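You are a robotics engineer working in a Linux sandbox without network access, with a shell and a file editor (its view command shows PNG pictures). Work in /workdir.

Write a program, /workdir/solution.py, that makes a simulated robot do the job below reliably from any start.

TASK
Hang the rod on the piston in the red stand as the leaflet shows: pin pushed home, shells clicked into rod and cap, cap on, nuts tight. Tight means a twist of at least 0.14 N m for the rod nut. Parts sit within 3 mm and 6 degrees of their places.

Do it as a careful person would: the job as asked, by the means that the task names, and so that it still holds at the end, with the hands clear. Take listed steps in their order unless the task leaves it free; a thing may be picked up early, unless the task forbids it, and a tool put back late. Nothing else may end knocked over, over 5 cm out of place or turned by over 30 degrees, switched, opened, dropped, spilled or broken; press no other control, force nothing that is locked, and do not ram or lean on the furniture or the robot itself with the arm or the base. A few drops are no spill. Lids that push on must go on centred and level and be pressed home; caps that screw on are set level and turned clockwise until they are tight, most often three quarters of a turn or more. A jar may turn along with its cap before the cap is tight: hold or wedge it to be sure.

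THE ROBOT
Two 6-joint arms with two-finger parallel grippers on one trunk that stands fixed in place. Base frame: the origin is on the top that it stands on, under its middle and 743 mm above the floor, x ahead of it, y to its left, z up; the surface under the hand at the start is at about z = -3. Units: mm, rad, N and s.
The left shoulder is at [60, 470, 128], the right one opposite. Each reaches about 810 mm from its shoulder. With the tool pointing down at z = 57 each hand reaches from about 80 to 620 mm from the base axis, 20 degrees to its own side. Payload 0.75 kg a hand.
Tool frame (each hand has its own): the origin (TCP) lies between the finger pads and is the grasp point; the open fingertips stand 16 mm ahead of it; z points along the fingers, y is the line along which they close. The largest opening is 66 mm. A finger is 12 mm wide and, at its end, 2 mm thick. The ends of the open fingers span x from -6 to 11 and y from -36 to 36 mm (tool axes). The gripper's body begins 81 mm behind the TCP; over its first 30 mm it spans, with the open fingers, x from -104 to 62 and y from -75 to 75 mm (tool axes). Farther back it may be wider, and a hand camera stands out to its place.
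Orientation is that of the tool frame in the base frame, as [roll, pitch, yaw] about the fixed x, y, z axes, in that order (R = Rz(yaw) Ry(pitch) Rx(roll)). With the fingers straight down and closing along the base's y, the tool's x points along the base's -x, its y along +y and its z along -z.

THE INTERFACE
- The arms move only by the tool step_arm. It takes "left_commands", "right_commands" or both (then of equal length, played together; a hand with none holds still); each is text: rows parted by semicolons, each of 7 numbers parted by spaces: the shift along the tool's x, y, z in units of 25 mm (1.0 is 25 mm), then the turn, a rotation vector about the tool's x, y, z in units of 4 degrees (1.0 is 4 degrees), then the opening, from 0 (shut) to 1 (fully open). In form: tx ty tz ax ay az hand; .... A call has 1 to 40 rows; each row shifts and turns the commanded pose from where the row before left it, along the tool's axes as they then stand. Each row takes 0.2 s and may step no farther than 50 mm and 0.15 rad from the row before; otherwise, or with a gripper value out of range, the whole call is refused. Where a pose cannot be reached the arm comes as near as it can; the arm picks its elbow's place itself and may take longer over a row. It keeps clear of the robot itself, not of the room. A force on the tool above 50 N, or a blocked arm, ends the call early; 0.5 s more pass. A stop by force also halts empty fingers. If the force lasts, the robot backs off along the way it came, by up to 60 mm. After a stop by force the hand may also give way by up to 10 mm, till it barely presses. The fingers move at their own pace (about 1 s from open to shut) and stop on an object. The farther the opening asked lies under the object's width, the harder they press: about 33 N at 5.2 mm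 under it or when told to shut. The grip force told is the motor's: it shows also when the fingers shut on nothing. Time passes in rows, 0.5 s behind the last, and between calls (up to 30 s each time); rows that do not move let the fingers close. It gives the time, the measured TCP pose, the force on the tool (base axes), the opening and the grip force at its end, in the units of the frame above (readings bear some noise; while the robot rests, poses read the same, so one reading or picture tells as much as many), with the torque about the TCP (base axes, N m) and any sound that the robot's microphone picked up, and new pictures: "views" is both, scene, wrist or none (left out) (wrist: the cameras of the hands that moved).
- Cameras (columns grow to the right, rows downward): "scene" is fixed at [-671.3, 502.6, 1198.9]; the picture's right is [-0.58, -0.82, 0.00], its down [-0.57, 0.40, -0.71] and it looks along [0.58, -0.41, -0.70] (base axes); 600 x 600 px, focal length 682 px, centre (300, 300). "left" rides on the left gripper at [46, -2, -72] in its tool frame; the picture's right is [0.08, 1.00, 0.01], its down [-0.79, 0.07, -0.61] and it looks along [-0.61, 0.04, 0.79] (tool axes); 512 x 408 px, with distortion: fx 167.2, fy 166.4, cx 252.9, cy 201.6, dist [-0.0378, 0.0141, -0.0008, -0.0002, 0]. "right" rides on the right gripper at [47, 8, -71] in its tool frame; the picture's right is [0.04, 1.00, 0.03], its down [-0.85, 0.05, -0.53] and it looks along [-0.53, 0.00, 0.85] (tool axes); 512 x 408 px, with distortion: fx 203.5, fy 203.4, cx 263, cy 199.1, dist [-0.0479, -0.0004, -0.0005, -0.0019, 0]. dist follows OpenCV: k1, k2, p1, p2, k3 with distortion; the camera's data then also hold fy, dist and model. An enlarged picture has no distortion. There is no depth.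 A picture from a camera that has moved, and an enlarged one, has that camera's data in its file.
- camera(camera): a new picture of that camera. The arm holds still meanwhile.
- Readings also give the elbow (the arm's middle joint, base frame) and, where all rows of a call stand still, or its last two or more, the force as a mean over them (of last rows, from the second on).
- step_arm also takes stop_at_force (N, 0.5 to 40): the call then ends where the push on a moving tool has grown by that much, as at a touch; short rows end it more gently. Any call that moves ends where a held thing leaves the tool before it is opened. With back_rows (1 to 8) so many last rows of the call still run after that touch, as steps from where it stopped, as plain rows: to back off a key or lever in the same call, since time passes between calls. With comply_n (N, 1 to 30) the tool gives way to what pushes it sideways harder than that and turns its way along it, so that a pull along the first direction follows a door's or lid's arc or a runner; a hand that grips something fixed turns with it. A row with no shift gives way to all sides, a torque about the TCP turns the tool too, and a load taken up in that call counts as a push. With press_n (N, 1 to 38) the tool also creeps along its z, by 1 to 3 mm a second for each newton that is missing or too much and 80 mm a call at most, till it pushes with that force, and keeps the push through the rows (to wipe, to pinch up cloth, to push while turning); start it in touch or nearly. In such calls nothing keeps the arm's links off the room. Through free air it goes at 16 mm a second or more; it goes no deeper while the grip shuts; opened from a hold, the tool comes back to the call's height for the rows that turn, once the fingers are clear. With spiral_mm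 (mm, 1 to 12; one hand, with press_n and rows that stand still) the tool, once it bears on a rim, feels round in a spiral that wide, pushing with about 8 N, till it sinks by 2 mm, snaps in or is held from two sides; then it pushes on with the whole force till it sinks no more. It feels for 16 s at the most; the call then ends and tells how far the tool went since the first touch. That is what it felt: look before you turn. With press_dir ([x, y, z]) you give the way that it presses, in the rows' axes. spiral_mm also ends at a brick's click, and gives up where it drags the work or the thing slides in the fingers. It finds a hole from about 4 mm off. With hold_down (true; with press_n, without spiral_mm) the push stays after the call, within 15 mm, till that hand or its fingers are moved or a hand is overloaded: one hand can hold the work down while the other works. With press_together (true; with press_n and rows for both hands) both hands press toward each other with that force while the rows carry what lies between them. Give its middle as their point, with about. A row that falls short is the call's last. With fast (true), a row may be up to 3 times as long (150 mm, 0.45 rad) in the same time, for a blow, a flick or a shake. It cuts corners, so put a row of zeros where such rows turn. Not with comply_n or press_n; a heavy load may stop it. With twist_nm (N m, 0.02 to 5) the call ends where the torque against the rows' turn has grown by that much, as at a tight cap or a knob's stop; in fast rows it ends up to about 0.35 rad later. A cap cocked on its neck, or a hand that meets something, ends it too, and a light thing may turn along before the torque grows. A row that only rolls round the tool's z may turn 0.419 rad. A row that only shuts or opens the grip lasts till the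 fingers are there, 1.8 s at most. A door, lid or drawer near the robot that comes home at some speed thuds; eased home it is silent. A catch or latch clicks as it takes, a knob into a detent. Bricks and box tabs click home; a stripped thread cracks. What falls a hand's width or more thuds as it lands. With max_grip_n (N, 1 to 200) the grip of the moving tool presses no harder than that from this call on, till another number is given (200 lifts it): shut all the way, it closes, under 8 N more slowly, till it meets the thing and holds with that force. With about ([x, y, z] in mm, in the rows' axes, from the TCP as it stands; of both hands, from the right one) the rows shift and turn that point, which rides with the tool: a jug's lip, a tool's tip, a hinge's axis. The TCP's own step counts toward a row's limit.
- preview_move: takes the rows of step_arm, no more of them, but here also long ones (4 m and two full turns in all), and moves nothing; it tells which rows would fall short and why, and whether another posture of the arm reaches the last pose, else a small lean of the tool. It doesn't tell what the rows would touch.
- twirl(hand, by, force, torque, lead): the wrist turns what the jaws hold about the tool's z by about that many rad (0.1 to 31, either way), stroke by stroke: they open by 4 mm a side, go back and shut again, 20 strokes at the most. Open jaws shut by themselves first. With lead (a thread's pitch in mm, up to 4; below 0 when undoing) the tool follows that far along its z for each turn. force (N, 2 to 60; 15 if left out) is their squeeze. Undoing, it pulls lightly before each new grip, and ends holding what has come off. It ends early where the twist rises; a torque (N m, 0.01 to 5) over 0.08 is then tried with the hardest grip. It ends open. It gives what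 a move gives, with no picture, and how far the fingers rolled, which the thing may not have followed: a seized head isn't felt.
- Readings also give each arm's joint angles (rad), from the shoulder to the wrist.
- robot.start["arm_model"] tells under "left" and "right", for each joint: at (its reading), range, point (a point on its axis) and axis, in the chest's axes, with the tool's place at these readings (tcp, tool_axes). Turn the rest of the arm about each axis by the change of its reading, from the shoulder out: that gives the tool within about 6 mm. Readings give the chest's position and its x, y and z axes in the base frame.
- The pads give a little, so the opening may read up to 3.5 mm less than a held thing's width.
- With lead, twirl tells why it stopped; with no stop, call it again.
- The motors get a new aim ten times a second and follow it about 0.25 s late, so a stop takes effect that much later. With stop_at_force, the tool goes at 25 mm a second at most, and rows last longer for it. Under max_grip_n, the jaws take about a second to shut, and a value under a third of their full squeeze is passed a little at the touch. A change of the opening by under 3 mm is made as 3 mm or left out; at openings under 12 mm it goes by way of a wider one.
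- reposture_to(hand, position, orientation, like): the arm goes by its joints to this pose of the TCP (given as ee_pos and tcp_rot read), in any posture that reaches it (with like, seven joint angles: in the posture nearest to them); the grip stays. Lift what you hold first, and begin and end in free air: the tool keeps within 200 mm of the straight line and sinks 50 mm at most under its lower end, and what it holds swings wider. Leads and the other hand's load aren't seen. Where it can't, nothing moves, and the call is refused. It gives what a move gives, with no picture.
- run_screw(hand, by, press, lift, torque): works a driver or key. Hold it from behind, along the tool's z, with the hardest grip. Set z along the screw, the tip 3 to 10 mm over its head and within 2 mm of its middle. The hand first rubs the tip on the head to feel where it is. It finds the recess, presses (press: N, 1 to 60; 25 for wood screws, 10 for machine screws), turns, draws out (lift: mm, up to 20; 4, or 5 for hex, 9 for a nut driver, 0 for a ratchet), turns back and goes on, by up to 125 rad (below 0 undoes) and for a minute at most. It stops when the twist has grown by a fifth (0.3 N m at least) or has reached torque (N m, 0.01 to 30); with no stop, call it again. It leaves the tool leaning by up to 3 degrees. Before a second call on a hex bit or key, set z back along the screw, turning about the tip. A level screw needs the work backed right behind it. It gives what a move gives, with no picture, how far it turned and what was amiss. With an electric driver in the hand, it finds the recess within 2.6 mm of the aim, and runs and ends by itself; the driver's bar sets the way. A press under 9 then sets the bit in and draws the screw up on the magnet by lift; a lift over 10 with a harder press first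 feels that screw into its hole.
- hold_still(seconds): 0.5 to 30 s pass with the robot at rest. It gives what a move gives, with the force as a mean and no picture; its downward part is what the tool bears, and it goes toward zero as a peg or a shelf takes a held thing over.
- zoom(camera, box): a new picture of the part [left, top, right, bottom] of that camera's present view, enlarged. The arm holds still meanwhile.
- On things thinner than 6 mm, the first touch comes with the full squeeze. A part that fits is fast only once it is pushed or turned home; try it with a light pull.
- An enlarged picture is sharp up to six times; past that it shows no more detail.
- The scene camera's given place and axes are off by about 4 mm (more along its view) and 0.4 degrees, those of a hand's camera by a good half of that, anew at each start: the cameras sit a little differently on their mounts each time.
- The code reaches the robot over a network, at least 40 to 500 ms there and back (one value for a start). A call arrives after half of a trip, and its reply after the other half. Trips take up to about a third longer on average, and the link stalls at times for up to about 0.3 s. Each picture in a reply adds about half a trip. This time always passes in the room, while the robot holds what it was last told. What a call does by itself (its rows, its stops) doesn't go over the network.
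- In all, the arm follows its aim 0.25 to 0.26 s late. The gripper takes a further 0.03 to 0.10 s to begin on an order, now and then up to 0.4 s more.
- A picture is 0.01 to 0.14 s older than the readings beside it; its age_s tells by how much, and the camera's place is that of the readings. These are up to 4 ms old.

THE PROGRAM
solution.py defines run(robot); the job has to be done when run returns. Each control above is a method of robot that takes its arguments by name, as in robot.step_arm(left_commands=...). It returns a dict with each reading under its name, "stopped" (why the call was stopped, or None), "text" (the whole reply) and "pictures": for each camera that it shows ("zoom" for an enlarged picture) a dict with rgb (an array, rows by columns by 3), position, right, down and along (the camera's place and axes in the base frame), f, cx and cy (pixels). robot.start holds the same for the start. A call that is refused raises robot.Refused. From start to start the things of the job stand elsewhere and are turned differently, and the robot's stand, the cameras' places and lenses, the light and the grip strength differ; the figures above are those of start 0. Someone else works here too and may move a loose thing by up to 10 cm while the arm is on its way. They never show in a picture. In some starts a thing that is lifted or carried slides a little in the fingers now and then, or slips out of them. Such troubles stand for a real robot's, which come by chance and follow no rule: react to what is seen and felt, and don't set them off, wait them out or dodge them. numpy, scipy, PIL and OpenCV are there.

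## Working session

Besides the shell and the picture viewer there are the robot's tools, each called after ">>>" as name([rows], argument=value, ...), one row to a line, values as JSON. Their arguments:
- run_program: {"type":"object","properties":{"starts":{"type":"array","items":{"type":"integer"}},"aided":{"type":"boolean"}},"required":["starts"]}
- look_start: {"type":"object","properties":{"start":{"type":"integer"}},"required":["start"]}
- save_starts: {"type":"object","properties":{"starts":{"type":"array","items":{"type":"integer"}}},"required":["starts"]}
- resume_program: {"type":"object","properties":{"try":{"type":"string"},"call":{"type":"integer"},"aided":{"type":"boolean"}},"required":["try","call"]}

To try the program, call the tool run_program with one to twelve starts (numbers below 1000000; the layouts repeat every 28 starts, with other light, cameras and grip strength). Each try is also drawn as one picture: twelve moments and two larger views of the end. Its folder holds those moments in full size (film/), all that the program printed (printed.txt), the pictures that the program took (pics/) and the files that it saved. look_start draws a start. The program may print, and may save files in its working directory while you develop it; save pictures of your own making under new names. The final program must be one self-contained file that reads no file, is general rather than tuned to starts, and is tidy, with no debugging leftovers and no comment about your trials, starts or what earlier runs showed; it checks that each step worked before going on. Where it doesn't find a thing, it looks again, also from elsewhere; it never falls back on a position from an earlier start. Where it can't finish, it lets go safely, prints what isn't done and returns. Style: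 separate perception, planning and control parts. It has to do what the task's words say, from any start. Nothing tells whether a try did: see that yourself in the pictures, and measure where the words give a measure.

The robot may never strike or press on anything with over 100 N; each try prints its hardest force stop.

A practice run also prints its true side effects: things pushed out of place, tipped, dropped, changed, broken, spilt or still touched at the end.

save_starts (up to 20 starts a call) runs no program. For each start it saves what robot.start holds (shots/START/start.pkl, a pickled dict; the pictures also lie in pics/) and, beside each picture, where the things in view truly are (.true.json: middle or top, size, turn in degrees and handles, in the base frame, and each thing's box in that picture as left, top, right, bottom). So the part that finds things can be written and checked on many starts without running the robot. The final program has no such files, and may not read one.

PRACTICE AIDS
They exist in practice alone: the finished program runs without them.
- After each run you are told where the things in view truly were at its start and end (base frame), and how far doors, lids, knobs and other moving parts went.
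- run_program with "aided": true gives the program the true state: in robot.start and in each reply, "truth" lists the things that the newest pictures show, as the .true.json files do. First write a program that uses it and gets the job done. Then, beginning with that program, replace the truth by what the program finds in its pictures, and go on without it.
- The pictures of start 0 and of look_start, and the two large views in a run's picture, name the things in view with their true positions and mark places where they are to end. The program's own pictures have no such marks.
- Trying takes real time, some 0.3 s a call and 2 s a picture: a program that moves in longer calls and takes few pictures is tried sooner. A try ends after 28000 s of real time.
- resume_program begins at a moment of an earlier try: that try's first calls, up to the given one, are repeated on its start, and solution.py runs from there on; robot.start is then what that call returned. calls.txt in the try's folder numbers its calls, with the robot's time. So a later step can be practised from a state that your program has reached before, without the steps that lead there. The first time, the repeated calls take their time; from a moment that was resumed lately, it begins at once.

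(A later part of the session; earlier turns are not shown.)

```bash
cd /workdir && cat src/12_edges.py src/13_parts.py
```

```text
class EdgeSearch:
    """Contours that a view shows near a body's edges, and how those edges move with the body's pose."""

    def __init__(self, fit, index):
        view, T = fit.views[index], fit.T
        points, tangents = fit.shape.seen(view, T)
        self.index, self.points, self.count = index, points, len(points)
        if not self.count:
            return
        arms = (points - fit.pivot) * fit.size
        world = apply(T, fit.pivot + arms)
        self.uv = view.project(world)
        lens = np.stack([view.project(world + 0.01 * axis) - self.uv for axis in T[:3, :3].T], axis=2) / 0.01
        along = np.einsum('nij,nj->ni', lens, tangents)
        self.normals = unit(along) @ np.array([[0, 1], [-1, 0]])
        across = np.einsum('ni,nij->nj', self.normals, lens)
        self.J = np.column_stack([across, np.cross(arms, across), np.sum(arms * across, axis=1)])
        self.pixel = np.median(view.pixel_size(world))
        self.length = np.minimum(norm(along) * self.pixel, 1)
        reach = 2.5 * norm(self.J @ fit.doubt).mean() + (0.4 + 2.5 * fit.slack) / self.pixel
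        self.find_contours(view, int(np.clip(reach, 3, 70)) + 2)

    def find_contours(self, view, reach):
        """Keeps the four best contours across each edge point: their offsets in pixels and their strengths."""
        steps = np.arange(-reach, reach + 1)
        grid = (self.uv[:, None] + steps[:, None] * self.normals[:, None]).astype(np.float32)
        field = cv2.remap(view.contours(), grid, None, cv2.INTER_LINEAR)
        u, v = self.normals.T[..., None]
        profile = np.sqrt(np.maximum(field[..., 0] * (u * u - v * v) + field[..., 1] * 2 * u * v, 0))
        a, b, c = profile[:, :-2], profile[:, 1:-1], profile[:, 2:]
        peaks = np.where((b > a) & (b >= c), b, 0)
        best = np.argsort(-peaks * np.exp(-(steps[1:-1] / reach) ** 2), axis=1)[:, :4]
        offsets = steps[1:-1] + np.clip((c - a) / np.maximum(4 * b - 2 * a - 2 * c, 1e-6), -0.5, 0.5)
        self.offsets, peaks = np.take_along_axis(offsets, best, 1), np.take_along_axis(peaks, best, 1)
        self.strengths = peaks ** 2 / (peaks ** 2 + 1) * (0.6 + 0.4 * peaks / (peaks + 4))

    def support(self, moves, width):
        """How well each contour suits edges moved by so many pixels."""
        return self.strengths * np.exp(-0.5 * ((self.offsets - moves[..., None]) / width) ** 2)

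    def rate(self, moves, width):
        """Summed support for many sets of moves."""
        table = self.support(np.arange(-80, 81)[:, None], max(width / self.pixel, 1)).max(-1) * self.length
        rows = np.clip(moves + 80.5, 0, 160).astype(int)
        return table[rows, np.arange(self.count)].sum(1)


class Fit:
    """The pose at which a body's edges lie on the contours of some views.

    The spread gives the doubt in the first guess: three shifts and three turns, along the body's
    axes and about a pivot, and its size. Each view may itself be off by slack mm; the views come
    back set right. The score is the share of the edges that were found.
    """

    def __init__(self, shape, views, T, spread, slack=0.3, pivot=None):
        self.shape, self.views, self.slack = shape, list(views), slack
        self.pivot = shape.middle if pivot is None else np.asarray(pivot, float)
        self.spread = np.r_[spread, 1e-5][:7]
        self.x, self.doubt, self.slides = np.zeros(7), np.diag(self.spread), np.zeros((len(views), 2))
        self.T, self.size, self.score, self.count = T, 1., 0., 0
        for stage in (self.explore, self.explore, self.register, self.refine, self.refine):
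            searches = [EdgeSearch(self, index) for index in range(len(views))]
            self.searches = [s for s in searches if s.count >= 8]
            if not self.searches:
                return
            self.x = self.x + stage()
            self.T = T @ shift(self.pivot) @ twist(self.x) @ shift(-self.pivot)
            self.size = 1 + self.x[6]

    def explore(self):
        """Random search that closes in on the best supported pose."""
        random = np.random.default_rng(0)
        mean, root, length = np.zeros(7), self.doubt, sum(s.length.sum() for s in self.searches)
        for _ in range(4):
            trials = mean + random.standard_normal((300, 7)) @ root.T
            width = max(0.3 * np.mean([norm(s.J @ root).mean() * s.pixel for s in self.searches]), self.slack)
            merit = sum(s.rate(trials @ s.J.T, width) for s in self.searches) / length
            best = trials[np.argsort(0.004 * norm((self.x + trials) / self.spread) ** 2 - merit)[:20]]
            mean = np.average(best, axis=0, weights=1 / np.arange(1, 21))
            root = np.linalg.cholesky(np.cov(best.T) * 0.8 + root @ root.T * 0.06)
        self.doubt = np.linalg.cholesky(root @ root.T + self.doubt @ self.doubt.T * 0.04)
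        return mean

    def register(self):
        """Slides each view on its own to where it suits the body best."""
        grid = np.mgrid[-2.5:2.6:0.25, -2.5:2.6:0.25].reshape(2, -1).T
        for s in self.searches:
            slides = grid * self.slack / s.pixel
            merit = s.rate(slides @ s.normals.T, 0.3) / s.length.sum() - 0.006 * norm(grid) ** 2
            self.slide(s.index, slides[np.argmax(merit)])
        return np.zeros(7)

    def slide(self, index, pixels):
        self.views[index] = self.views[index].slid(pixels)
        self.slides[index] += pixels

    def refine(self):
        """Least squares on the nearest contours."""
        so_far = np.concatenate([self.x] + [self.slides[s.index] for s in self.searches])
        n = len(so_far)
        prior = 1 / np.r_[self.spread, np.repeat([self.slack / s.pixel for s in self.searches], 2)] ** 2
        step = np.zeros(n)
        for width in (2.5, 2.5, 1.8, 1.3, 1, 1):
            H, g, found = np.diag(prior), -prior * so_far, 0
            for i, s in enumerate(self.searches):
                J = np.pad(s.J, ((0, 0), (0, n - 7)))
                J[:, 7 + 2 * i:9 + 2 * i] = s.normals
                noise = np.hypot(0.6, 0.12 / s.pixel)
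                support = s.support(J @ step, width * noise)
                offsets = s.offsets[np.arange(s.count), support.argmax(1)]
                s.found = support.max(1) * s.length
                weighted = J.T * s.found * min(1, 60 / s.count) / noise ** 2
                H, g, found = H + weighted @ J, g + weighted @ offsets, found + s.found.sum()
            step = np.linalg.solve(H, g)
        for s, pixels in zip(self.searches, step[7:].reshape(-1, 2)):
            self.slide(s.index, pixels)
        self.count = sum(s.length.sum() for s in self.searches)
        self.score = found / self.count
        self.doubt = np.linalg.cholesky(np.linalg.inv(H)[:7, :7])
        return step[:7]
# Measures of a kit of size 1. Each part's x runs along the pin; z points from the piston to the nuts.
BORE_HEIGHT, BOSS_FACE = 41.9, 30.9
ROD_LENGTH, STUD_OFFSET, STUD_TOP = 124.5, 30.35, 157.6
PIN_HALF, PIN_RADIUS = 29.9, 9.45
SHELL_RADIUS, LUG_HEIGHT, CAP_HEIGHT = 22.8, 23.6, 30.7
NUT_HEIGHT, PLATE_HEIGHT = 12.1, 12.


def both_sides(solids):
    return [solid for side in (-1, 1) for solid in solids(side)]


def stand_solids():
    """The stand with the piston, from the bench up. The pin goes in along +x, up to the circlip."""
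    bore = (0, BORE_HEIGHT)
    jaw = [(49.8, 91.7), (49.8, 109.5), (16.7, 109.5), (13.7, 106.5), (13.7, 97.6)]
    return [Prism(2, (1.4, 10.55), oblong(-54.7, 54.7, -74.6, 74.6)),
            Prism(2, (11.3, 22.8), arc(46.3), arc(38.9)),
            Prism(0, (BOSS_FACE, 32.25), arc(10.8, centre=bore), arc(7.55, centre=bore))] + both_sides(lambda s: [
                Prism(0, (11.7 * s, BOSS_FACE * s), mirrored([(20.85, 27.2), (20.85, 51.7), (11.05, 58.35)]),
                      arc(10.75, centre=bore)),
                Prism(2, (27.2, 65.7), arc(37.9, 37.5 * s, 142.5 * s) + arc(33.7, 142.5 * s, 37.5 * s)),
                Prism(0, (-12, 12), [(s * y, z) for y, z in jaw]),
                Prism(2, (11.3, 109.5), oblong(-11.8, 11.8, 49.9 * s, 61.65 * s)),
                *[Prism(2, (13.4, 17.7), hexagon(5.05, (x, 63.7 * s))) for x in (-43.8, 43.8)]])


def rod_solids():
    """The rod, from the middle of its small end."""
    big_end = [(13.7, 90.8), (22.8, 96.3), (37.9, 108.5), (37.9, ROD_LENGTH)] + arc(22.85, 0, -90, (0, ROD_LENGTH))
    return [Prism(0, (-11.05, 11.05), arc(13.05), arc(10.6)),
            Prism(0, (-10.4, 10.4), mirrored(big_end)),
            Prism(0, (-3, 3), mirrored([(7.05, 11), (10.7, 90.8)]))] + both_sides(lambda s: [
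                Prism(0, (-8.95, 8.95), [(7.05 * s, 11), (10 * s, 9), (13.7 * s, 90.8), (10.7 * s, 90.8)]),
                Prism(2, (ROD_LENGTH, 142.5), arc(3.8, centre=(0, STUD_OFFSET * s))),
                Prism(2, (142.5, 156.6), arc(3.8, centre=(0, STUD_OFFSET * s)))])


def pin_solids():
    return [Prism(0, (-28.95, 28.95), arc(PIN_RADIUS)), Prism(0, (-PIN_HALF, PIN_HALF), arc(8.47), arc(5.3))]


def shell_solids():
    """A shell, from the middle of its circle, open toward +z."""
    return [Prism(0, (-9.5, 9.5), arc(SHELL_RADIUS, 0, -180) + arc(20.7, -180, 0))]


def cap_solids():
    """The cap, placed like a shell."""
    ring = mirrored([(11.1, -CAP_HEIGHT), (22.9, -20.5)] + arc(22.85, 0, -90))
    return [Prism(0, (-10.45, 10.45), ring)] + both_sides(lambda s: [
        Prism(2, (-LUG_HEIGHT, 0), mirrored([(10.35, 22.9 * s), (10.35, 35 * s), (6.9, 37.75 * s)]),
              arc(4.2, centre=(0, STUD_OFFSET * s)))])


def nut_solids():
    """A nut, from the underside of its flange, with two flats facing along x."""
    return [Prism(2, (0, 1.5), arc(7.55), arc(4.3)), Prism(2, (1.5, 11.4), hexagon(7.5), arc(4.3)),
            Prism(2, (11.4, NUT_HEIGHT), hexagon(6.9), arc(4.3))]


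def box_solid(low, high):
    return Hull(corners(low, high))


def finger_solid(side, width=0., margin=0.):
    """The front of a finger in the tool's frame."""
    outline = [(-1.6 - margin, 15.35 + margin, -0.15, 1.5), (8.5 + margin, 15.35 + margin, -0.15, 1.5),
               (17 + margin, -28, 4.45, 21), (-17.9 - margin, -28, 4.45, 21)]
    return Hull([(x, side * (width / 2 + y), z) for x, z, inner, outer in outline
                 for y in (inner - margin / 2, outer + margin)])


TIP = np.array([3.45, 0, 15.35])
FINGERS = {side: Shape(finger_solid(side, margin=0.8),
                       Hull([(x, side * y, z) for x, z in ((-19, -28), (19, -28), (29, -44), (29, -75), (-28, -75),
                                                           (-28, -50)) for y in (4.5, 27)])) for side in (-1, 1)}
PALM = Shape(box_solid((-20, -77, -102), (20, 77, -73)), box_solid((-116, -23, -140), (13, 23, -94)),
             box_solid((-35, -35, -220), (35, 35, -133)))
HAND_CAMERA = Shape(box_solid((-10, -10, -20), (10, 30, -1)))
LINK = Shape(box_solid((-32, -32, -30), (32, 32, 330)))
MAST = Shape(Prism(2, (0, 500), arc(18)))
MAST_POSE = frame([-156, 0, 470], EY, [0, 0, 100])
MAST_FOOT = Shape(Prism(2, (0, 47), arc(50)), box_solid((-35, -35, 47), (35, 35, 100)))


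class Part:
    """A thing on the bench and where it was last known to be."""

    def __init__(self, name, solids, weight=0., balance=(0, 0, 0), twins=()):
        self.name, self.solids = name, solids
        self.twins = [np.eye(4), *twins]  # turns after which it looks the same
        self.unit_load = weight, np.array(balance, float)
        self.T = None
        self.resize(1.)

    def resize(self, size):
        self.size, self.shape = size, Shape(*self.solids, size=size)
        self.weight, self.balance = self.unit_load[0] * size ** 3, self.unit_load[1] * size
        points = self.shape.edges[:, 0]
        self.outline = points[np.unique(np.round(points / 9), axis=0, return_index=True)[1]]

    def corners(self):
        return apply(self.T, self.shape.corners)

    def middle(self):
        return apply(self.T, self.shape.middle)


class Kit:
    """The parts of the job. They all come in one size."""

    def __init__(self):
        half_turn = [turn(2, np.pi)]
        self.size = 1.
        self.stand = Part('stand', stand_solids(), twins=half_turn)
        self.rod = Part('rod', rod_solids(), 3.5, (0, 0, 78), half_turn)
        self.pin = Part('pin', pin_solids(), 0.9, twins=half_turn)
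        self.cap = Part('cap', cap_solids(), 1.6, (0, 0, -17), half_turn)
        self.shells = [Part('shell', shell_solids(), 0.2, (0, 0, -14), half_turn) for _ in range(2)]
        self.nuts = [Part('nut', nut_solids(), 0.1, (0, 0, 6), [turn(2, i * np.pi / 3) for i in range(1, 6)])
                     for _ in range(2)]
        self.loose = [self.rod, self.pin, self.cap, *self.shells, *self.nuts]

    def resize(self, size):
        self.size = size
        for part in [self.stand, *self.loose]:
            part.resize(size)

    def bore(self):
        return self.stand.T @ shift(EZ * BORE_HEIGHT * self.size)

    def big_end(self):
        """The big end's middle in the rod's frame."""
        return shift(EZ * ROD_LENGTH * self.size)

    def stud(self, side, height=STUD_TOP):
        """A place on a stud in the rod's frame."""
        return shift(np.array([0, side * STUD_OFFSET, height]) * self.size)
```

```bash
cd /workdir && cat src/20_kinematics.py src/21_calibration.py src/22_space.py src/23_grasps.py
```

```text
# ======================================================================================
# PLANNING
# ======================================================================================

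class Kinematics:
    """One arm as its motors know it. The left arm's angles are mirrored to match the right's."""

    FLANGE = np.array([[0, 0, 1], [0, 1, 0], [-1, 0, 0.]])

    def __init__(self, hand, start):
        model = start['arm_model'][hand]
        points = np.array(model['point'])
        self.hand = hand
        self.sign = np.array([-1, 1, 1, -1, 1, -1.]) if hand == 'left' else np.ones(6)
        self.shoulder = points[1] + start['chest position']
        upper = points[3] - points[1]
        self.upper = norm(upper)
        self.fore = norm(points[5] - points[3])
        self.reach = norm(model['tcp'] - points[5])
        heading = rot(2, model['at'][0] * self.sign[0])[:, 0]
        self.crank = np.arctan2(upper @ heading, upper[2]) - model['at'][1]
        self.low, self.high = np.delete(model['range'], 2, axis=0).T

    def chain(self, q):
        """The tool's pose, and a point on each joint's axis with that axis."""
        R1 = rot(2, q[0])
        elbow = self.shoulder + R1 @ rot(1, q[1] + self.crank)[:, 2] * self.upper
        R3 = R1 @ rot(1, q[1] + q[2] - np.pi / 2)
        wrist = elbow + R3[:, 0] * self.fore
        R4 = R3 @ rot(0, q[3])
        R5 = R4 @ rot(1, q[4])
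        T = pose(R5 @ rot(0, q[5]) @ self.FLANGE, wrist + R5[:, 0] * self.reach)
        points = np.array([self.shoulder, self.shoulder, elbow, wrist, wrist, wrist])
        return T, points, np.array([EZ, R1[:, 1], R1[:, 1], R3[:, 0], R4[:, 1], R5[:, 0]])

    def fk(self, q):
        return self.chain(q)[0]

    def jacobian(self, q, point=(0, 0, 0)):
        T, points, axes = self.chain(q)
        return np.vstack([np.cross(axes, apply(T, point) - points).T, axes.T])

    def gravity(self, q):
        """Rough torques (N m) of the arm's own weight."""
        T, points, axes = self.chain(q)
        links = ((0.79, points[1] + (points[2] - points[1]) * 0.87, 2),
                 (0.73, points[2] + (points[3] - points[2]) * 0.62, 3),
                 (0.95, points[3] + T[:3, 2] * 85 - T[:3, 0] * 8, 6))
        torque = np.zeros(6)
        for mass, centre, n in links:
            lever = (centre - points[:n]) * mass * 9.81e-3
            torque[:n] += lever[:, 0] * axes[:n, 1] - lever[:, 1] * axes[:n, 0]
        return torque

    def ik(self, T, bend=1):
        """Joint angles for a tool pose, with the wrist bent down (1) or up (-1); None when too far."""
        w = T[:3, 3] - self.reach * T[:3, 2] - self.shoulder
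        a, b, d = self.upper, self.fore, norm(w)
        if not 60 < d < a + b - 0.5:
            return None
        q1 = np.arctan2(w[1], w[0])
        q2 = (np.arctan2(np.hypot(w[0], w[1]), w[2]) - self.crank
              - np.arccos((a * a + d * d - b * b) / (2 * a * d)))
        q3 = np.arccos((d * d - a * a - b * b) / (2 * a * b)) + self.crank
        M = bend * (rot(2, q1) @ rot(1, q2 + q3 - np.pi / 2)).T @ T[:3, :3] @ self.FLANGE.T
        return np.array([q1, q2, q3, np.arctan2(M[1, 0], -M[2, 0]),
                         bend * np.arccos(np.clip(bend * M[0, 0], -1, 1)), np.arctan2(M[0, 1], M[0, 2])])

    def within_limits(self, q, margin=0.05):
        return q is not None and bool(np.all((q > self.low + margin) & (q < self.high - margin)))

    def read(self, reply):
        """Joint angles from a reply; the finer position reading sharpens the rounded angles."""
        q = np.delete(reply[self.hand + '_joint angles'], 2) * self.sign
        T, F = self.read_pose(reply), self.fk(q)
        error = np.r_[T[:3, 3] - F[:3, 3], untwist(pose(T[:3, :3] @ F[:3, :3].T))[3:]]
        weight = np.repeat([0.012, 1], 3)
        A = np.vstack([self.jacobian(q) * weight[:, None], np.eye(6)])
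        return q + np.linalg.lstsq(A, np.r_[error * weight, np.zeros(6)], rcond=None)[0]

    def read_pose(self, reply):
        R = Rotation.from_euler('xyz', reply[self.hand + '_tcp_rot']).as_matrix()
        return pose(R, reply[self.hand + '_ee_pos'])
class Calibration:
    """Where an arm's hand and camera truly are for given joint readings, learnt from pictures."""

    # Expected sizes of: joint offsets, joint gains, bending per N m, the camera's seat (shift, turn).
    SPREAD = np.r_[[0.015] * 3, [0.05] * 3, [0.003] * 6, [0.003] * 3, [0.01] * 3, [2.] * 3, [0.005] * 3]
    # Scatter of the joints that the model cannot explain.
    PLAY = np.array([0.0006, 0.0005, 0.0005, 0.001, 0.001, 0.001])

    def __init__(self, kinematics, seat):
        self.kin = kinematics
        self.told_seat = seat
        self.x, self.certainty = np.zeros(len(self.SPREAD)), np.eye(len(self.SPREAD))

    def error(self, q, x=None):
        p = (self.x if x is None else x) * self.SPREAD
        return p[:6] + p[6:12] * q + p[12:18] * self.kin.gravity(q)

    def seat(self, x=None):
        """The camera's pose in the tool's frame."""
        return self.told_seat @ twist(((self.x if x is None else x) * self.SPREAD)[18:])

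    def tool(self, q, x=None):
        return self.kin.fk(q + self.error(q, x))

    def reading(self, T, bend=1):
        """The joint readings at which the tool truly has this pose, or None."""
        true = self.kin.ik(T, bend)
        if not self.kin.within_limits(true, -0.1):
            return None
        q = true - self.error(true - self.x[:6] * self.SPREAD[:6])
        return q if self.kin.within_limits(q) else None

    def camera_misfit(self, q, camera, information):
        """The misfit, as a function of the unknowns, with a camera pose that was found on the bench."""
        axes = (self.kin.fk(q) @ self.told_seat)[:3, :3].T
        J = np.kron(np.eye(2), axes) @ self.kin.jacobian(q, self.told_seat[:3, 3]) * self.PLAY
        scatter = J @ J.T + 4 * np.linalg.inv(information.T @ information) + np.diag(np.repeat([0.1, 3e-4], 3) ** 2)
        weight = np.linalg.inv(np.linalg.cholesky(scatter))
        return lambda x, remap=np.asarray: weight @ untwist(inv(self.tool(q, x) @ self.seat(x)) @ remap(camera))

    def fingertip_misfit(self, seen):
        """The misfit with the fingertips' place as seen in the camera's own axes."""
        return lambda x: (apply(self.seat(x), seen) - TIP) / 0.2

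    def doubts(self, x):
        return self.certainty @ (x - self.x)

    def learn(self, misfit):
        """Takes in one observation, unless it is far from all that is known."""
        fit = least_squares(lambda x: np.r_[self.doubts(x), misfit(x)], self.x, method='lm', ftol=1e-4)
        if fit.cost < 40:
            self.x, self.certainty = fit.x, np.linalg.qr(fit.jac, mode='r')
        return fit.cost < 40


def tie_bench_to_arms(bench, sightings):
    """Shifts, turns and scales the bench map to suit both arms' kinematics, and calibrates them.

    sightings gives, for each calibration, its (joint readings, located view, information).
    """
    spread = np.array([10, 10, 10, 0.01, 0.01])
    misfits = {c: [c.camera_misfit(q, view.T, information) for q, view, information in rows]
               for c, rows in sightings.items()}

    def remap(g):
        dx, dy, dz, yaw, growth = g * spread
        origin = np.array([200, 0, bench.z])
        return lambda T: (pose(rot(2, yaw), origin + [dx, dy, dz])
                          @ pose(T[:3, :3], (T[:3, 3] - origin) * (1 + growth)))

    def residuals(x):
        rows = [x[:5]]
        for c, own in zip(misfits, np.split(x[5:], len(misfits))):
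            rows += [c.doubts(own)] + [misfit(own, remap(x[:5])) for misfit in misfits[c]]
        return np.concatenate(rows)

    start = np.concatenate([np.zeros(5)] + [c.x for c in misfits])
    start = least_squares(residuals, start, method='lm', ftol=1e-2).x
    g = least_squares(residuals, start, loss='soft_l1', f_scale=3, max_nfev=6).x[:5]
    for view in bench.views:
        view.T = remap(g)(view.T)
    bench.z += g[2] * spread[2]
    for c, rows in sightings.items():
        for q, view, information in rows:
            c.learn(c.camera_misfit(q, view.T, information))
def block(T, low, high, radius=0.):
    """A box at pose T, widened by a radius round its own z."""
    middle = (np.array(low) + high) / 2
    return np.r_[inv(T @ shift(middle))[:3].ravel(), high - middle, radius]


def part_blocks(part):
    return [block(part.T, *box) for box in part.shape.boxes]


def robot_blocks(shoulders):
    """The mast with its foot, and the arms' bases."""
    level = np.eye(4)
    blocks = [block(level, (0, 0, 0), (0, 0, 46), 48), block(level, (-30, -26, 0), (30, 26, 62), 6),
              block(level, (0, 0, 0), (0, 0, 100), 33), block(MAST_POSE, (0, 0, 0), (0, 0, 800), 18)]
    for x, y, _ in shoulders:
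        at = shift([x, y, 0])
        blocks += [block(at, (0, 0, 0), (0, 0, 85), 65), block(at, (0, 0, 0), (0, 0, 160), 55),
                   block(at, (-200, -105, -20), (105, 105, 12)), block(at, (-200, -50, 0), (0, 50, 70))]
    return blocks


def block_distances(blocks, balls):
    """Clearance between each ball (x, y, z, radius) and each block."""
    frames = blocks[:, :12].reshape(-1, 4)
    d = np.abs(balls[:, :3] @ frames[:, :3].T + frames[:, 3]).reshape(len(balls), -1, 3) - blocks[:, 12:15]

    def join(a, b):
        return np.where((a > 0) & (b > 0), np.sqrt(a * a + b * b), np.maximum(a, b))
    return join(join(d[..., 0], d[..., 1]) - blocks[:, 15], d[..., 2]) - balls[:, 3:]


def ball_clearance(a, b):
    return np.min(cdist(a[:, :3], b[:, :3]) - a[:, 3:] - b[:, 3], initial=1000)


def placed(T, balls):
    return np.column_stack([apply(T, balls[:, :3]), balls[:, 3]])


def finger_balls(width):
    """Points on the fingers' edges, in the tool's frame."""
    z = np.array([15.35, 8, 0, -9, -19, -30, -42, -55])
    xs = [np.interp(z, [-50, -34, 15.35], x) for x in ([-27, -20.5, -1.6], [0, 0, 3.5], [28.5, 19, 8.5])]
    inner, outer = 0.1 * (15.35 - z), np.interp(z, [-55, -33, 15.35], [27.5, 24, 1.5])
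    lines = [(xs[0], inner), (xs[2], inner)] + [(x, outer) for x in xs]
    return np.vstack([np.column_stack([x, side * (width / 2 + y), z, (15.35 - z) / 25])
                      for side in (-1, 1) for x, y in lines])


def hand_balls(seat):
    """The gripper's rail, motor, camera bracket and camera, in the tool's frame."""
    return np.array([(x, y, -88, 20) for x in (-8, 8) for y in np.linspace(-64, 64, 7)]
                    + [(x, y, -99, 16) for x in (-26, 20) for y in (-35, 0, 35)]
                    + [(-22, 0, -115, 31), (0, 0, -118, 30), (-55, 0, -122, 23)]
                    + [(x, y, z, 23) for x, z in ((-78, -121), (-100, -112)) for y in (-9, 9)]
                    + [(*apply(seat, [0, 0, -11]), 16)])


def link_balls(points, T):
    """The wrist, the forearm and the upper arm."""
    shoulder, elbow, wrist = points[1:4]
    runs = ((wrist + T[:3, 2] * 50, wrist, [42] * 3), (wrist * 0.85 + elbow * 0.15, elbow, [38, 38, 32, 32, 32, 36, 50]),
            (elbow * 0.85 + shoulder * 0.15, elbow * 0.4 + shoulder * 0.6, [40] * 4))
    return np.vstack([np.column_stack([np.linspace(a, b, len(radii)), radii]) for a, b, radii in runs])


class Space:
    """What one arm, with its fingers at some width and perhaps a load, has to keep clear of.

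    Only the fingers and the load may come up to the blocks that are there to be touched.
    """

    SWEEP = np.array([520, 520, 420, 220, 220, 120])  # mm that the hand moves per rad of each joint

    def __init__(self, calibration, blocks, touched, balls, width, load=()):
        self.cal, self.kin = calibration, calibration.kin
        self.blocks, self.hard, self.balls = np.array(blocks + touched), len(blocks), balls
        self.hand = hand_balls(calibration.seat())
        self.tips = np.vstack([finger_balls(width), np.pad(np.reshape(load, (-1, 3)), ((0, 0), (0, 1)))])

    def body(self, q):
        """Balls that cover the hand, the links, and the fingers with their load."""
        T, points, _ = self.kin.chain(q + self.cal.error(q))
        return placed(T, self.hand), link_balls(points, T), placed(T, self.tips)

    def clearance(self, q):
        hand, links, tips = self.body(q)
        own = ball_clearance(np.vstack([hand, tips]), links[3:]) + 12
        return min(block_distances(self.blocks, np.vstack([hand, links[:-2]])).min(),
                   block_distances(self.blocks[:self.hard], tips).min(),
                   ball_clearance(np.vstack([hand, links, tips]), self.balls), 3 * own)

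    def strain(self, q):
        """Cost of a posture: near the joints' ends, with a straight wrist or stretched out."""
        room = np.minimum(q - self.kin.low, self.kin.high - q)
        return (np.sum(np.maximum(1 - room / 0.25, 0)) * 2 + max(1 - abs(q[4]) / 0.4, 0) * 4
                + max(0.9 - q[2], 0) * 3 + 0.15 * abs(q[3]) + 0.05 * abs(q[5]) + 0.2 * (q[4] < 0))

    def rate(self, poses):
        """Cost of passing through some tool poses in one posture, and the joints at the first."""
        best = np.inf, None
        for bend in (1, -1):
            joints = list(itertools.takewhile(lambda q: q is not None, (self.cal.reading(T, bend) for T in poses)))
            if len(joints) < len(poses) or np.abs(np.diff(joints, axis=0)).max(initial=0) > 0.8:
                continue
            cost = max(self.strain(q) for q in joints)
            if cost < best[0]:
                room = min(self.clearance(q) for q in joints)
                cost += 6 * np.exp(-room / 5) + 0.5 * np.exp(-room / 25)
                if room > -4 and cost < best[0]:
                    best = cost, joints[0]
        return best

    def route(self, start, goal, margin=22):
        """Corners of a clear path through joint space; it needs less room close to its ends."""
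        ends = [(q, self.clearance(q) - 3) for q in (start, goal)]

        def reach(a, b):
            """The farthest clear point on the way from a to b."""
            length, done, last = max(norm((b - a) * self.SWEEP), 1e-6), 0., a
            while True:
                q = b if done >= length else a + (b - a) * done / length
                spare = self.clearance(q) - min([margin] + [c + 0.1 * norm((q - e) * self.SWEEP) for e, c in ends])
                if spare < 0:
                    return last
                if q is b:
                    return b
                done, last = done + max(spare, 7), q

        corners_ = self.connect(start, goal, reach)
        route = [start]
        while len(corners_) > 1:
            skip = next(i for i in range(len(corners_) - 1, 0, -1) if i == 1 or reach(corners_[0], corners_[i]) is corners_[i])
            corners_ = corners_[skip:]
            route.append(corners_[0])
        return route

    def connect(self, start, goal, reach):
        """Grows a tree of clear moves from each end until the two meet."""
        if reach(start, goal) is goal:
            return [start, goal]
        random = np.random.default_rng(1)
        trees = [[start]], [[goal]]
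        for attempt in range(240):
            near, far = trees[attempt % 2], trees[1 - attempt % 2]
            if attempt < 6:
                end = near[0][0]
                aim = self.cal.reading(shift(EZ * 50 * (1 + attempt // 2)) @ self.cal.tool(end), np.sign(end[4]))
            else:
                aim = start + (goal - start) * random.random() - np.array([0, 0.5, 0.1, 0, 0, 0]) * random.random()
                aim = aim + random.standard_normal(6) * (0.1 + attempt / 200)
            if not self.kin.within_limits(aim, 0.1):
                continue
            grown = []
            for tree in (near, far):
                branch = min(tree, key=lambda path: norm((path[-1] - aim) * self.SWEEP))
                aim = reach(branch[-1], aim)
                grown.append(branch + [aim])
                tree.append(grown[-1])
            if grown[0][-1] is grown[1][-1]:
                path = grown[0] + grown[1][-2::-1]
                return path if path[0] is start else path[::-1]
        raise Failed(f'the {self.kin.hand} arm finds no clear way')


def eased(route):
    """Rows of joint angles along a route, slow at each corner."""
    rows = []
    for a, b in zip(route, route[1:]):
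        count = int(max(norm((b - a) * Space.SWEEP) / 34, np.abs(b - a).max() / 0.1)) + 2
        t = np.linspace(0, 1, count + 1)[1:]
        rows += list(a + np.outer(0.35 * t + 0.65 * (1 - np.cos(np.pi * t)) / 2, b - a))
    return rows
Grasp = namedtuple('Grasp', 'T width cost')  # the tool's pose in the part's frame
Choice = namedtuple('Choice', 'cost arm grasp T q')  # T: the part's pose; q: the joints where the move begins


def pinches(point, approach, closing, width, cost=0.):
    """The two grasps that put the fingertips at a point of the part."""
    return [Grasp(frame(approach, side * closing, point) @ shift(-TIP), width, cost) for side in (1, -1)]


def leaning(axis, degrees):
    """Straight down, but turned about an axis."""
    return rot(axis, degrees * DEG) @ -EZ


def fitting_grasps(part):
    """Grasps with which a part can be put in its place."""
    k = part.size
    if part.name == 'rod':
        groups = [pinches(np.array([-3, 0, 77.5]) * k, leaning(1, 90 - lean), EY, 26 * k, abs(lean - 10) / 30)
                  for lean in (0, 10, 20)]
    elif part.name == 'pin':
        groups = [pinches(-9 * k * EX + 6 * leaning(1, -lean), leaning(1, -lean), EY, 2 * PIN_RADIUS * k, lean / 60)
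                  for lean in (10, 20, 30, 40)]
    elif part.name == 'shell':
        groups = [pinches(leaning(0, lean) * 22.2 * k, leaning(0, lean), EX, 19 * k, abs(lean) / 10)
                  for lean in (0, 15, -15, 30, -30)]
    elif part.name == 'cap':
        groups = [pinches(-24.5 * k * EZ, -leaning(0, lean), EX, 20.9 * k, abs(lean) / 15) for lean in (0, 20, -20)]
    else:
        groups = [[Grasp(frame(-EZ, EX, (NUT_HEIGHT * k - 6 + TIP[2]) * EZ), 13 * k, 0.)]]
    return sum(groups, [])


def lifting_grasps(part):
    """Further grasps, good for picking a part up and passing it to the other hand."""
    k = part.size
    groups = []
    if part.name == 'cap':
        groups = [pinches(np.array([0, 18, -22]) * k, leaning(0, lean), EX, 20.9 * k, abs(lean) / 60)
                  for lean in (0, -20, -40, 20)]
    return sum(groups, [])


def backed(T, distance):
    """A tool pose drawn back along the fingers."""
    return T @ shift(-distance * EZ)
```

```bash
cd /workdir && cat src/30_arm.py src/31_hand.py src/32_cell.py; cat dev/dbg.py dev/e4.py dev/build.sh
```

```text
# ======================================================================================
# CONTROL
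# ======================================================================================

class Link:
    """The line to the robot, with its latest readings."""

    def __init__(self, robot):
        self.robot = robot
        self.readings = robot.start

    def call(self, name, **arguments):
        try:
            reply = getattr(self.robot, name)(**arguments)
        except self.robot.Refused as refusal:
            raise Failed(f'the robot refused {name}: {refusal}') from refusal
        self.readings = {**self.readings, **reply}
        return reply


class Servo:
    """Drives one arm's soft joints, making up for their sag and friction."""

    STIFFNESS = np.array([84, 250, 250, 52, 90, 20.])  # N m per rad
    JITTER = np.array([1, 1.5, 2.5, 2, 2.5, 2]) * 1e-3

    def __init__(self, link, hand):
        self.link, self.hand = link, hand
        self.kin = Kinematics(hand, link.readings)
        self.load = (0., np.zeros(3))  # weight in N, and where it acts in the tool's frame
        self.opening = 1.
        self.command = self.q - self.sag(self.q)
        self.trust = 0.

    @property
    def q(self):
        return self.kin.read(self.link.readings)

    @property
    def width(self):
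        return self.link.readings[self.hand + '_width']

    def give(self, q, force, point, torque=(0, 0, 0)):
        """How far the joints yield to a force at a point of the tool."""
        return self.kin.jacobian(q, point).T @ np.r_[np.asarray(force) / 1000, torque] / self.STIFFNESS

    def sag(self, q):
        weight, point = self.load
        return self.kin.gravity(q) * [0, 0.0023, 0.0023, 0, 0, 0] + self.give(q, -weight * EZ, point)

    def friction(self, q):
        """How far each joint trails its aim."""
        return (np.array([4.5, 2.5, 3, 3, 3, 3]) + np.abs(self.kin.gravity(q)) * [0, 1.25, 1.25, 0, 0, 0]) * 1e-3

    def commands(self, path):
        """The commands under which the joints pass through these readings."""
        moves = np.diff([self.q, *path], axis=0)
        return [q - self.sag(q) + np.sign(move) * (self.friction(q) - self.JITTER * np.exp(-abs(move) / self.JITTER))
                for q, move in zip(path, moves)]

    def rows(self, commands):
        """The commands as (row, command) pairs, with long steps split up."""
        rows, last, before = [], self.command, self.kin.fk(self.command)
        for command in commands:
            length, angle = gap(before, self.kin.fk(command))
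            for q in np.linspace(last, command, int(max(length / 45, angle / 0.14)) + 2)[1:]:
                step = untwist(inv(before) @ self.kin.fk(q)) / np.repeat([25, 4 * DEG], 3)
                rows.append((' '.join(f'{v:.5f}' for v in (*step, self.opening)), q))
                last, before = q, self.kin.fk(q)
        return rows

    def send(self, commands, rest=1, **options):
        """Plays commands, then rests for some rows."""
        rows = self.rows(list(commands) + [commands[-1] if len(commands) else self.command] * rest)
        for i in range(0, len(rows), 40):
            text = '; '.join(row for row, _ in rows[i:i + 40])
            reply = self.link.call('step_arm', **{self.hand + '_commands': text}, **options)
            self.command = rows[i:i + 40][-1][1]
            if reply['stopped'] or 'out of reach' in reply['text']:
                self.command, self.trust = self.q - self.sag(self.q), 0.
                raise Failed(f"the {self.hand} arm stopped: {reply['stopped'] or 'out of reach'}")
        return reply

    def follow(self, path, rest=1):
        """Moves through free air, and learns from where the arm ends up what it was really told."""
        self.send(self.commands(path), rest)
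        self.command = self.command + (self.q - path[-1]) * (1 - self.trust)
        self.trust = 0.4
class Arm(Servo):
    """An arm that moves its tool to true poses, and what it holds."""

    def __init__(self, link, hand):
        super().__init__(link, hand)
        self.lens = View(link.readings['pictures'][hand])
        self.cal = Calibration(self.kin, inv(self.kin.fk(self.q)) @ self.lens.told)
        self.home = np.array([0, -0.35, 1.45, 0, 1.85, 0])
        self.held, self.hold = None, None  # the part in the fingers, and its pose in the tool's frame

    def pose(self):
        return self.cal.tool(self.q)

    def camera(self):
        return self.pose() @ self.cal.seat()

    def line(self, T, step):
        """Joint readings along the straight way to a pose, in steps of so many mm."""
        start, bend = self.pose(), np.sign(self.q[4] + self.cal.error(self.q)[4])
        length, angle = gap(start, T)
        count = int(max(length, angle * 150) / step) + 1
        path = [self.cal.reading(between(start, T, (i + 1) / count), bend) for i in range(count)]
        if any(q is None for q in path) or np.abs(np.diff([self.q, *path], axis=0)).max() > 0.6:
            raise Failed(f'the {self.hand} arm cannot move straight there')
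        return path

    def slide(self, T, step=8):
        self.follow(self.line(T, step))

    def settle(self, T, point=TIP, loose=EZ, tolerance=0.35, tries=9):
        """Nudges the arm until a point of the tool is where pose T has it; the loose direction matters less."""
        for attempt in range(tries):
            now = self.pose()
            error, angle = apply(T, point) - apply(now, point), gap(now, T)[1]
            if max(norm(error - 0.6 * loose * (error @ loose)) / tolerance, angle / 0.01) < 1 + attempt / 8:
                return
            move = np.zeros(6) if angle < 0.008 else self.line(T, 1000)[-1] - self.q
            move[3:] *= abs(move[3:]) > 0.003
            J = self.kin.jacobian(self.q + self.cal.error(self.q), point)[:3]
            move[:3] = np.linalg.solve(J[:, :3], error - J[:, 3:] @ move[3:])
            move[:3] *= abs(move[:3]) * norm(J[:, :3].T) > tolerance / 2
            self.follow([self.q + move], rest=0)

    def push(self, T, direction, force, point=TIP, step=3., done=lambda: False):
        """Feeds the tool along a direction toward pose T, as long as this force brings it on.

        Returns how many mm are still missing. The arm is left pressing.
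        """
        def missing():
            return (apply(T, point) - apply(self.pose(), point)) @ direction

        effort, stalls = 0., 0
        for _ in range(60):
            before = missing()
            if before < 0.4 or done():
                break
            advance = min(before, step if effort == 0 else 2.)
            aim = shift((advance - before) * direction) @ T
            aim = between(aim, shift(advance * direction) @ self.pose(), 0.5 if effort else 0.2)
            lead = self.give(self.q, direction, point)
            softness = direction @ self.kin.jacobian(self.q, point)[:3] @ lead
            commands = self.commands(self.line(aim, 2.1))
            self.send([c + effort * lead for c in commands], rest=int(effort > 0))
            gained = before - missing()
            if gained > advance + 1.5:
                effort = max(effort - (gained - advance) / softness / 2, 0)
            elif gained < 0.4 * advance:
                stalls += effort >= force and gained < 0.3
                if stalls == 2:
                    break
                effort = min(1.4 * effort + 1.5, force)
        return missing()

    def relax(self):
        """Stops pressing."""
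        self.send(np.linspace(self.command, self.q - self.sag(self.q), 4)[1:])

    def set_fingers(self, width):
        opening = float(np.clip(width / MAX_WIDTH, 0, 1))
        if opening != self.opening:
            self.opening = opening
            self.send([], rest=3)

    def carry(self, part, hold=None):
        """Notes what the fingers hold, if anything, and how."""
        self.held, self.hold = part, hold
        self.load = (0., np.zeros(3)) if part is None else (part.weight, apply(hold, part.balance))
class Cell:
    """The robot and what it knows of its workplace: it looks, and it moves clear of things."""

    # Poses from which the hands' cameras survey the bench: bearing toward the other arm, distance from
    # the shoulder, and the tool's lean outward, lean to the side and roll.
    SURVEY = ((15, 270, 0, 0, 0), (45, 330, 0, -15, 0), (72, 400, 8, 0, 0), (55, 400, 12, 20, 90),
              (35, 400, 18, -20, -90), (60, 330, 25, 0, 130), (65, 220, -8, 10, -45))
    SAFE_HEIGHT = 335

    def __init__(self, robot):
        self.link = Link(robot)
        self.arms = [Arm(self.link, hand) for hand in HANDS]
        self.scene = View(robot.start['pictures']['scene'])
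        self.bench, self.kit = Bench(), Kit()
        self.furniture = []

    def other(self, arm):
        return self.arms[arm is self.arms[0]]

    def things(self):
        """All that is known to stand on the bench or to be in a hand."""
        for arm in self.arms:
            if arm.held:
                arm.held.T = arm.pose() @ arm.hold
        return [p for p in (self.kit.stand, *self.kit.loose, *self.furniture) if p.T is not None]

    def space(self, arm, width=None, touching=(), carrying=None, alone=False):
        """The arm's surroundings. carrying is (part, hold); alone leaves the other arm out."""
        part, hold = carrying or (arm.held, arm.hold)
        other = self.other(arm)
        things = [p for p in self.things() if p is not part and not (alone and p is other.held)]
        top = [block(np.eye(4), (-900, -1500, -100), (1500, 1500, self.bench.z))]
        hard = robot_blocks([a.kin.shoulder for a in self.arms]) + ([] if touching else top)
        hard += [b for p in things if p not in touching for b in part_blocks(p)]
        touched = top + [b for p in things if p in touching for b in part_blocks(p)]
        balls = np.vstack(Space(other.cal, [], [], None, other.width).body(other.home if alone else other.q))
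        return Space(arm.cal, hard, touched, balls, arm.width if width is None else width,
                     apply(hold, part.outline) if part else ())

    def travel(self, arm, q):
        """Takes an arm to some joint readings; an empty arm that is in the way goes home first."""
        other = self.other(arm)
        if not other.held and norm(other.q - other.home) > 0.1 and q is not arm.home:
            if ball_clearance(np.vstack(self.space(arm).body(q)), self.space(arm).balls) < 70:
                self.travel(other, other.home)
        if norm(q - arm.q) > 0.01:
            arm.follow(eased(self.space(arm).route(arm.q, q)))

    def blockers(self, looker):
        """The bodies that may stand in a camera's way, as (shape, pose)."""
        bodies = [(p.shape, p.T) for p in self.things()] + [(MAST, MAST_POSE), (MAST_FOOT, np.eye(4))]
        for arm in self.arms:
            T, points, axes = arm.kin.chain(arm.q + arm.cal.error(arm.q))
            bodies += [(FINGERS[side], T @ shift(side * arm.width / 2 * EY)) for side in (-1, 1)]
            bodies += [(LINK, frame(points[i + 1] - points[i], axes[1], points[i])) for i in (1, 2)]
            if arm is not looker:
                bodies += [(PALM, T), (HAND_CAMERA, arm.camera())]
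        return bodies

    def aimed(self, arm, T=None):
        """The whole view of a hand's camera, or of the scene camera, without a new picture."""
        view = copy.copy(arm.lens if arm else self.scene)
        view.T = T if T is not None else arm.camera() if arm else self.scene.T
        return view

    def picture(self, arm, points=None):
        """A new view from a hand's camera, or from the scene camera, enlarged round some points."""
        camera, whole = arm.hand if arm else 'scene', self.aimed(arm)
        if points is None:
            view = View(self.link.call('camera', camera=camera)['pictures'][camera], whole.T)
        else:
            view = View(self.link.call('zoom', camera=camera, box=whole.box(points))['pictures']['zoom'], whole.T)
        view.blockers = self.blockers(arm)
        return view

    def take_bearings(self, arm):
        """Improves an arm's calibration by what its camera sees of the bench."""
        view = self.picture(arm)
        information = self.bench.locate(view, 12)
        if information is not None:
            arm.cal.learn(arm.cal.camera_misfit(arm.q, view.T, information))

    def rise(self, arm):
        """Lifts a hand straight up to where nothing on the bench can be in its way."""
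        T = arm.pose()
        for lean in np.arange(0, 60, 10) * DEG:
            heading = rot(2, arm.q[0])
            up = pose(heading @ rot(1, -lean) @ heading.T @ T[:3, :3], [*T[:2, 3], max(T[2, 3], self.SAFE_HEIGHT)])
            if arm.cal.reading(up) is not None:
                return arm.follow(eased([arm.q, arm.cal.reading(up)]))
        raise Failed(f'the {arm.hand} arm cannot rise')

    def find_fingertips(self, arm):
        """Learns how the camera sits on the hand from where it sees the fingers."""
        for width in (25, MAX_WIDTH):
            arm.set_fingers(width)
            fingers = Shape(*[finger_solid(side, arm.width) for side in (-1, 1)])
            view = self.picture(arm, apply(arm.pose(), corners((-15, -width / 2 - 14, 0), (15, width / 2 + 14, 20))))
            view.T, view.blockers = arm.cal.seat(), []
            fit = Fit(fingers, [view], np.eye(4), [2, 2, 2.5, 0.004, 0.004, 0.004], 0.05, TIP)
            if fit.score > 0.2:
                arm.cal.learn(arm.cal.fingertip_misfit(apply(inv(view.T) @ fit.T, TIP)))

    def survey_poses(self, arm):
        inward = -np.sign(arm.kin.shoulder[1])
        for bearing, distance, lean, side, roll in self.SURVEY:
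            heading = rot(2, inward * bearing * DEG)
            R = heading @ rot(1, np.pi - lean * DEG) @ rot(0, inward * side * DEG) @ rot(2, inward * roll * DEG)
            q = arm.kin.ik(pose(R, [*(arm.kin.shoulder + distance * heading[:, 0])[:2], self.SAFE_HEIGHT + 10]))
            if arm.kin.within_limits(q):
                yield q

    def survey(self, arm):
        """Shows the bench to a hand's camera from several poses. Returns (joints, view, information) for each."""
        rough, sightings = copy.copy(arm.cal), []
        for i, q in enumerate(self.survey_poses(arm)):
            arm.follow(eased([arm.q, q]))
            if i == 1:
                self.find_fingertips(arm)
            view = self.picture(arm)
            view.T = rough.tool(arm.q) @ rough.seat()
            information = self.bench.locate(view, 50 if sightings else 100)
            if information is not None and rough.learn(rough.camera_misfit(arm.q, view.T, information / 5)):
                sightings.append((arm.q, view, information))
                self.bench.views.append(view)
        arm.follow(eased([arm.q, arm.home]))
        if len(sightings) < 3:
            raise Failed(f'the {arm.hand} camera does not find itself on the bench')
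        return sightings

    def calibrate(self):
        """Maps the bench and learns the arms' errors on it."""
        for arm in self.arms:
            self.rise(arm)
            arm.follow(eased([arm.q, arm.home + [0.5 * np.sign(arm.kin.shoulder[1]), 0, 0, 0, 0, 0]]))
        self.bench.z = -5.
        for x, y in itertools.product((90, 370), (-370, -70, 230)):
            self.bench.views.append(self.picture(None, corners((x - 140, y - 150, 0), (x + 140, y + 150, 0))))
        tiles = len(self.bench.views)
        self.bench.redraw()
        sightings = {arm.cal: self.survey(arm) for arm in self.arms}
        for _ in range(2):
            self.bench.adjust(tiles)
        tie_bench_to_arms(self.bench, sightings)
        self.bench.redraw()
        self.scene.T = self.bench.views[0].T

    def viewpoints(self, arm, point, toward, distance):
        """Reachable (cost, joints) from which a hand's camera faces a point from about one direction."""
        random, space = np.random.default_rng(int(self.link.readings['t'])), self.space(arm, MAX_WIDTH)
        aim = inv(arm.cal.seat() @ frame(arm.lens.rays([arm.lens.K[0, 2], 120]), EY))
        options = []
        for _ in range(400):
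            direction = unit(unit(toward) + random.standard_normal(3) * random.uniform(0, 0.45))
            further = random.uniform(1, 1.7)
            camera = frame(-direction, random.standard_normal(3), point + direction * distance * further)
            q = arm.cal.reading(camera @ aim)
            if q is not None:
                options.append((3 * norm(direction - unit(toward)) + further + space.strain(q)
                                + 0.1 * np.abs(q - arm.q).sum(), q))
        options.sort(key=lambda option: option[0])
        return itertools.islice((option for option in options if space.clearance(option[1]) > 22), 10)

    def face(self, arms, part, toward, distance=170, point=None):
        """Brings one of these hands' cameras to where it sees a part well. Returns that arm, or None."""
        point = part.middle() if point is None else point
        options = []
        for arm in arms:
            others = [body for body in self.blockers(arm) if body[0] not in (*FINGERS.values(), LINK)
                      or norm(body[1][:3, 3] - self.other(arm).pose()[:3, 3]) < 40]
            for cost, q in self.viewpoints(arm, point, toward, distance):
                T = arm.cal.tool(q)
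                view = self.aimed(arm, T @ arm.cal.seat())
                view.blockers = others + [(FINGERS[side], T @ shift(side * MAX_WIDTH / 2 * EY)) for side in (-1, 1)]
                seen = apply(part.T, part.shape.seen(view, part.T, 2000)[0])
                options.append((cost - 3 * np.log(1 + np.sum(norm(seen - point) < distance / 3)), arm, q))
        if not options:
            return None
        _, arm, q = min(options, key=lambda option: option[0])
        self.travel(arm, q)
        arm.set_fingers(MAX_WIDTH)
        return arm
"""development hooks: logs, overlays, checkpoints"""
import sys,os,time,pickle,glob,functools,traceback
import lib
from lib import *
np.set_printoptions(precision=2,suppress=True,linewidth=200)
S=dict(n=0,calls=0,t=0,out=None,quiet=0,truth={})
def log(*a): print('[%d %.0fs c%.0f]'%(S['calls'],S['t'],time.process_time()),*[' '.join(str(x).split()) if isinstance(x,np.ndarray) else ('%.2f'%x if isinstance(x,float) else x) for x in a],file=S['out'] or sys.stdout)
def tw(T): return untwist(T)*[1,1,1,57.3,57.3,57.3]
def overlay(f,s=1.):
    ims=[]
    for e in f.searches:
        v=f.views[e.index];im=cv2.resize((255*(v.rgb/255.)**.7).astype(np.uint8),None,fx=s,fy=s,interpolation=cv2.INTER_CUBIC)
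        for (u,w),n,o in zip((e.uv+.5)*s-.5,e.normals,getattr(e,'found',e.length*0)/np.maximum(e.length,1e-3)):
            cv2.line(im,(int((u-1.5*n[1])*16),int((w+1.5*n[0])*16)),(int((u+1.5*n[1])*16),int((w-1.5*n[0])*16)),(0,255,0) if o>.4 else (255,0,255),1,cv2.LINE_AA,4)
        ims.append(im)
    ims+=[v.rgb for i,v in enumerate(f.views) if i not in [e.index for e in f.searches]]
    return np.hstack([cv2.resize(i,(i.shape[1]*410//i.shape[0],410),interpolation=cv2.INTER_AREA) for i in ims[:4]])
class Rec:
    def __init__(s,robot): s.robot=robot;s.start=robot.start;s.Refused=robot.Refused;s.f=open('log.pkl','wb');s.put('start',{},robot.start)
    def __getstate__(s): return {}
    def __setstate__(s,d): pass
    def put(s,n,k,r):
        pickle.dump((n,S['calls'],k,{a:b for a,b in r.items() if a!='pictures'}),s.f);s.f.flush();S['t']=r.get('t',S['t'])
        if r.get('pictures') and r.get('truth'): S['seen']=r['truth']
        x=[l for l in r['text'].split('\n') if not l.startswith(('left_','right_','chest','t:','picture','saved')) and 'joints allow' not in l and l.strip()]
        if x and n not in('start','zoom','camera'): log('  >>',n,' | '.join(x)[:300])
    def __getattr__(s,n):
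        def f(**k):
            S['calls']+=1;r=getattr(s.robot,n)(**k);s.put(n,k,r);return r
        return f
def wrap_(cls,name,after):
    f=getattr(cls,name)
    @functools.wraps(f)
    def g(self,*a,**k):
        c=S['calls'];r=f(self,*a,**k);after(self,r,S['calls']-c,*a,**k);return r
    setattr(cls,name,g)
def fit_after(f,r,n,*a,**k):
    if S['quiet']: return
    S['n']+=1;who=sys._getframe(2).f_code.co_name;c=S.get('cell');nm=[p.name for p in ([c.kit.stand,*c.kit.loose,*c.furniture] if c else []) if p.shape is f.shape]
    log('fit%d'%S['n'],who,*nm,'sc',float(f.score),[e.count for e in f.searches],f.x[:6]*[1,1,1,57.3,57.3,57.3],'sl',np.array([norm(f.slides[e.index])*e.pixel for e in f.searches]),*(['k',float(f.size)] if abs(f.size-1)>1e-3 else []))
    if S['out'] and f.views: cv2.imwrite('fit%03d.jpg'%S['n'],overlay(f)[...,::-1])
def install():
    wrap_(Fit,'__init__',fit_after)
    wrap_(Arm,'settle',lambda a,r,n,T,point=TIP,*x,**k:log('settle',a.hand,n,'err',apply(a.pose(),point)-apply(T,point),'deg',gap(a.pose(),T)[1]*57.3))
    wrap_(Arm,'push',lambda a,r,n,T,d,f,point=TIP,*x,**k:log('push',a.hand,n,'missing',float(r),'err',apply(a.pose(),point)-apply(T,point),'deg',gap(a.pose(),T)[1]*57.3,'F',a.link.readings[a.hand+'_wrist_force']))
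    wrap_(Calibration,'learn',lambda c,r,n,m:r or log('cal rejected',c.kin.hand,m(c.x)))
    wrap_(Cell,'travel',lambda c,r,n,a,q:n and log('travel',a.hand,a.q,a.pose()[:3,3].round()))
def begin(robot):
    S['out']=open('out.txt','w',buffering=1);install();return Rec(robot)
def save(obj,name):
    for v in S['cell'].bench.views: v.cache.clear()
    pickle.dump((obj,S['calls'],S['t'],S['n']),open('ck_%s.pkl'%name,'wb'));log('CHECKPOINT',name,'call',S['calls'])
from dbg import *
def run(robot):
    robot=begin(robot);c=S['cell']=Cell(robot)
    c.calibrate();log('z',c.bench.z,len(c.bench.views))
    for a in c.arms: log(a.hand,a.cal.x)
    c.picture(None);c.truth=S['seen'];save(c,'cal')
#!/bin/bash
# usage: build.sh [experiment.py]  -> dev/lib.py (all of src) and solution.py (lib + optional experiment)
cd /workdir; python3 - "$@" <<'P'
import glob,sys
t='\n\n\n'.join(open(f).read().strip('\n') for f in sorted(glob.glob('src/*.py')))+'\n'
open('dev/lib.py','w').write(t)
if len(sys.argv)>1: t='import sys;sys.path.insert(0,"/workdir/dev")\nfrom lib import *\n'+''.join(open(f).read() for f in sys.argv[1:])
open('solution.py','w').write(t)
P
```

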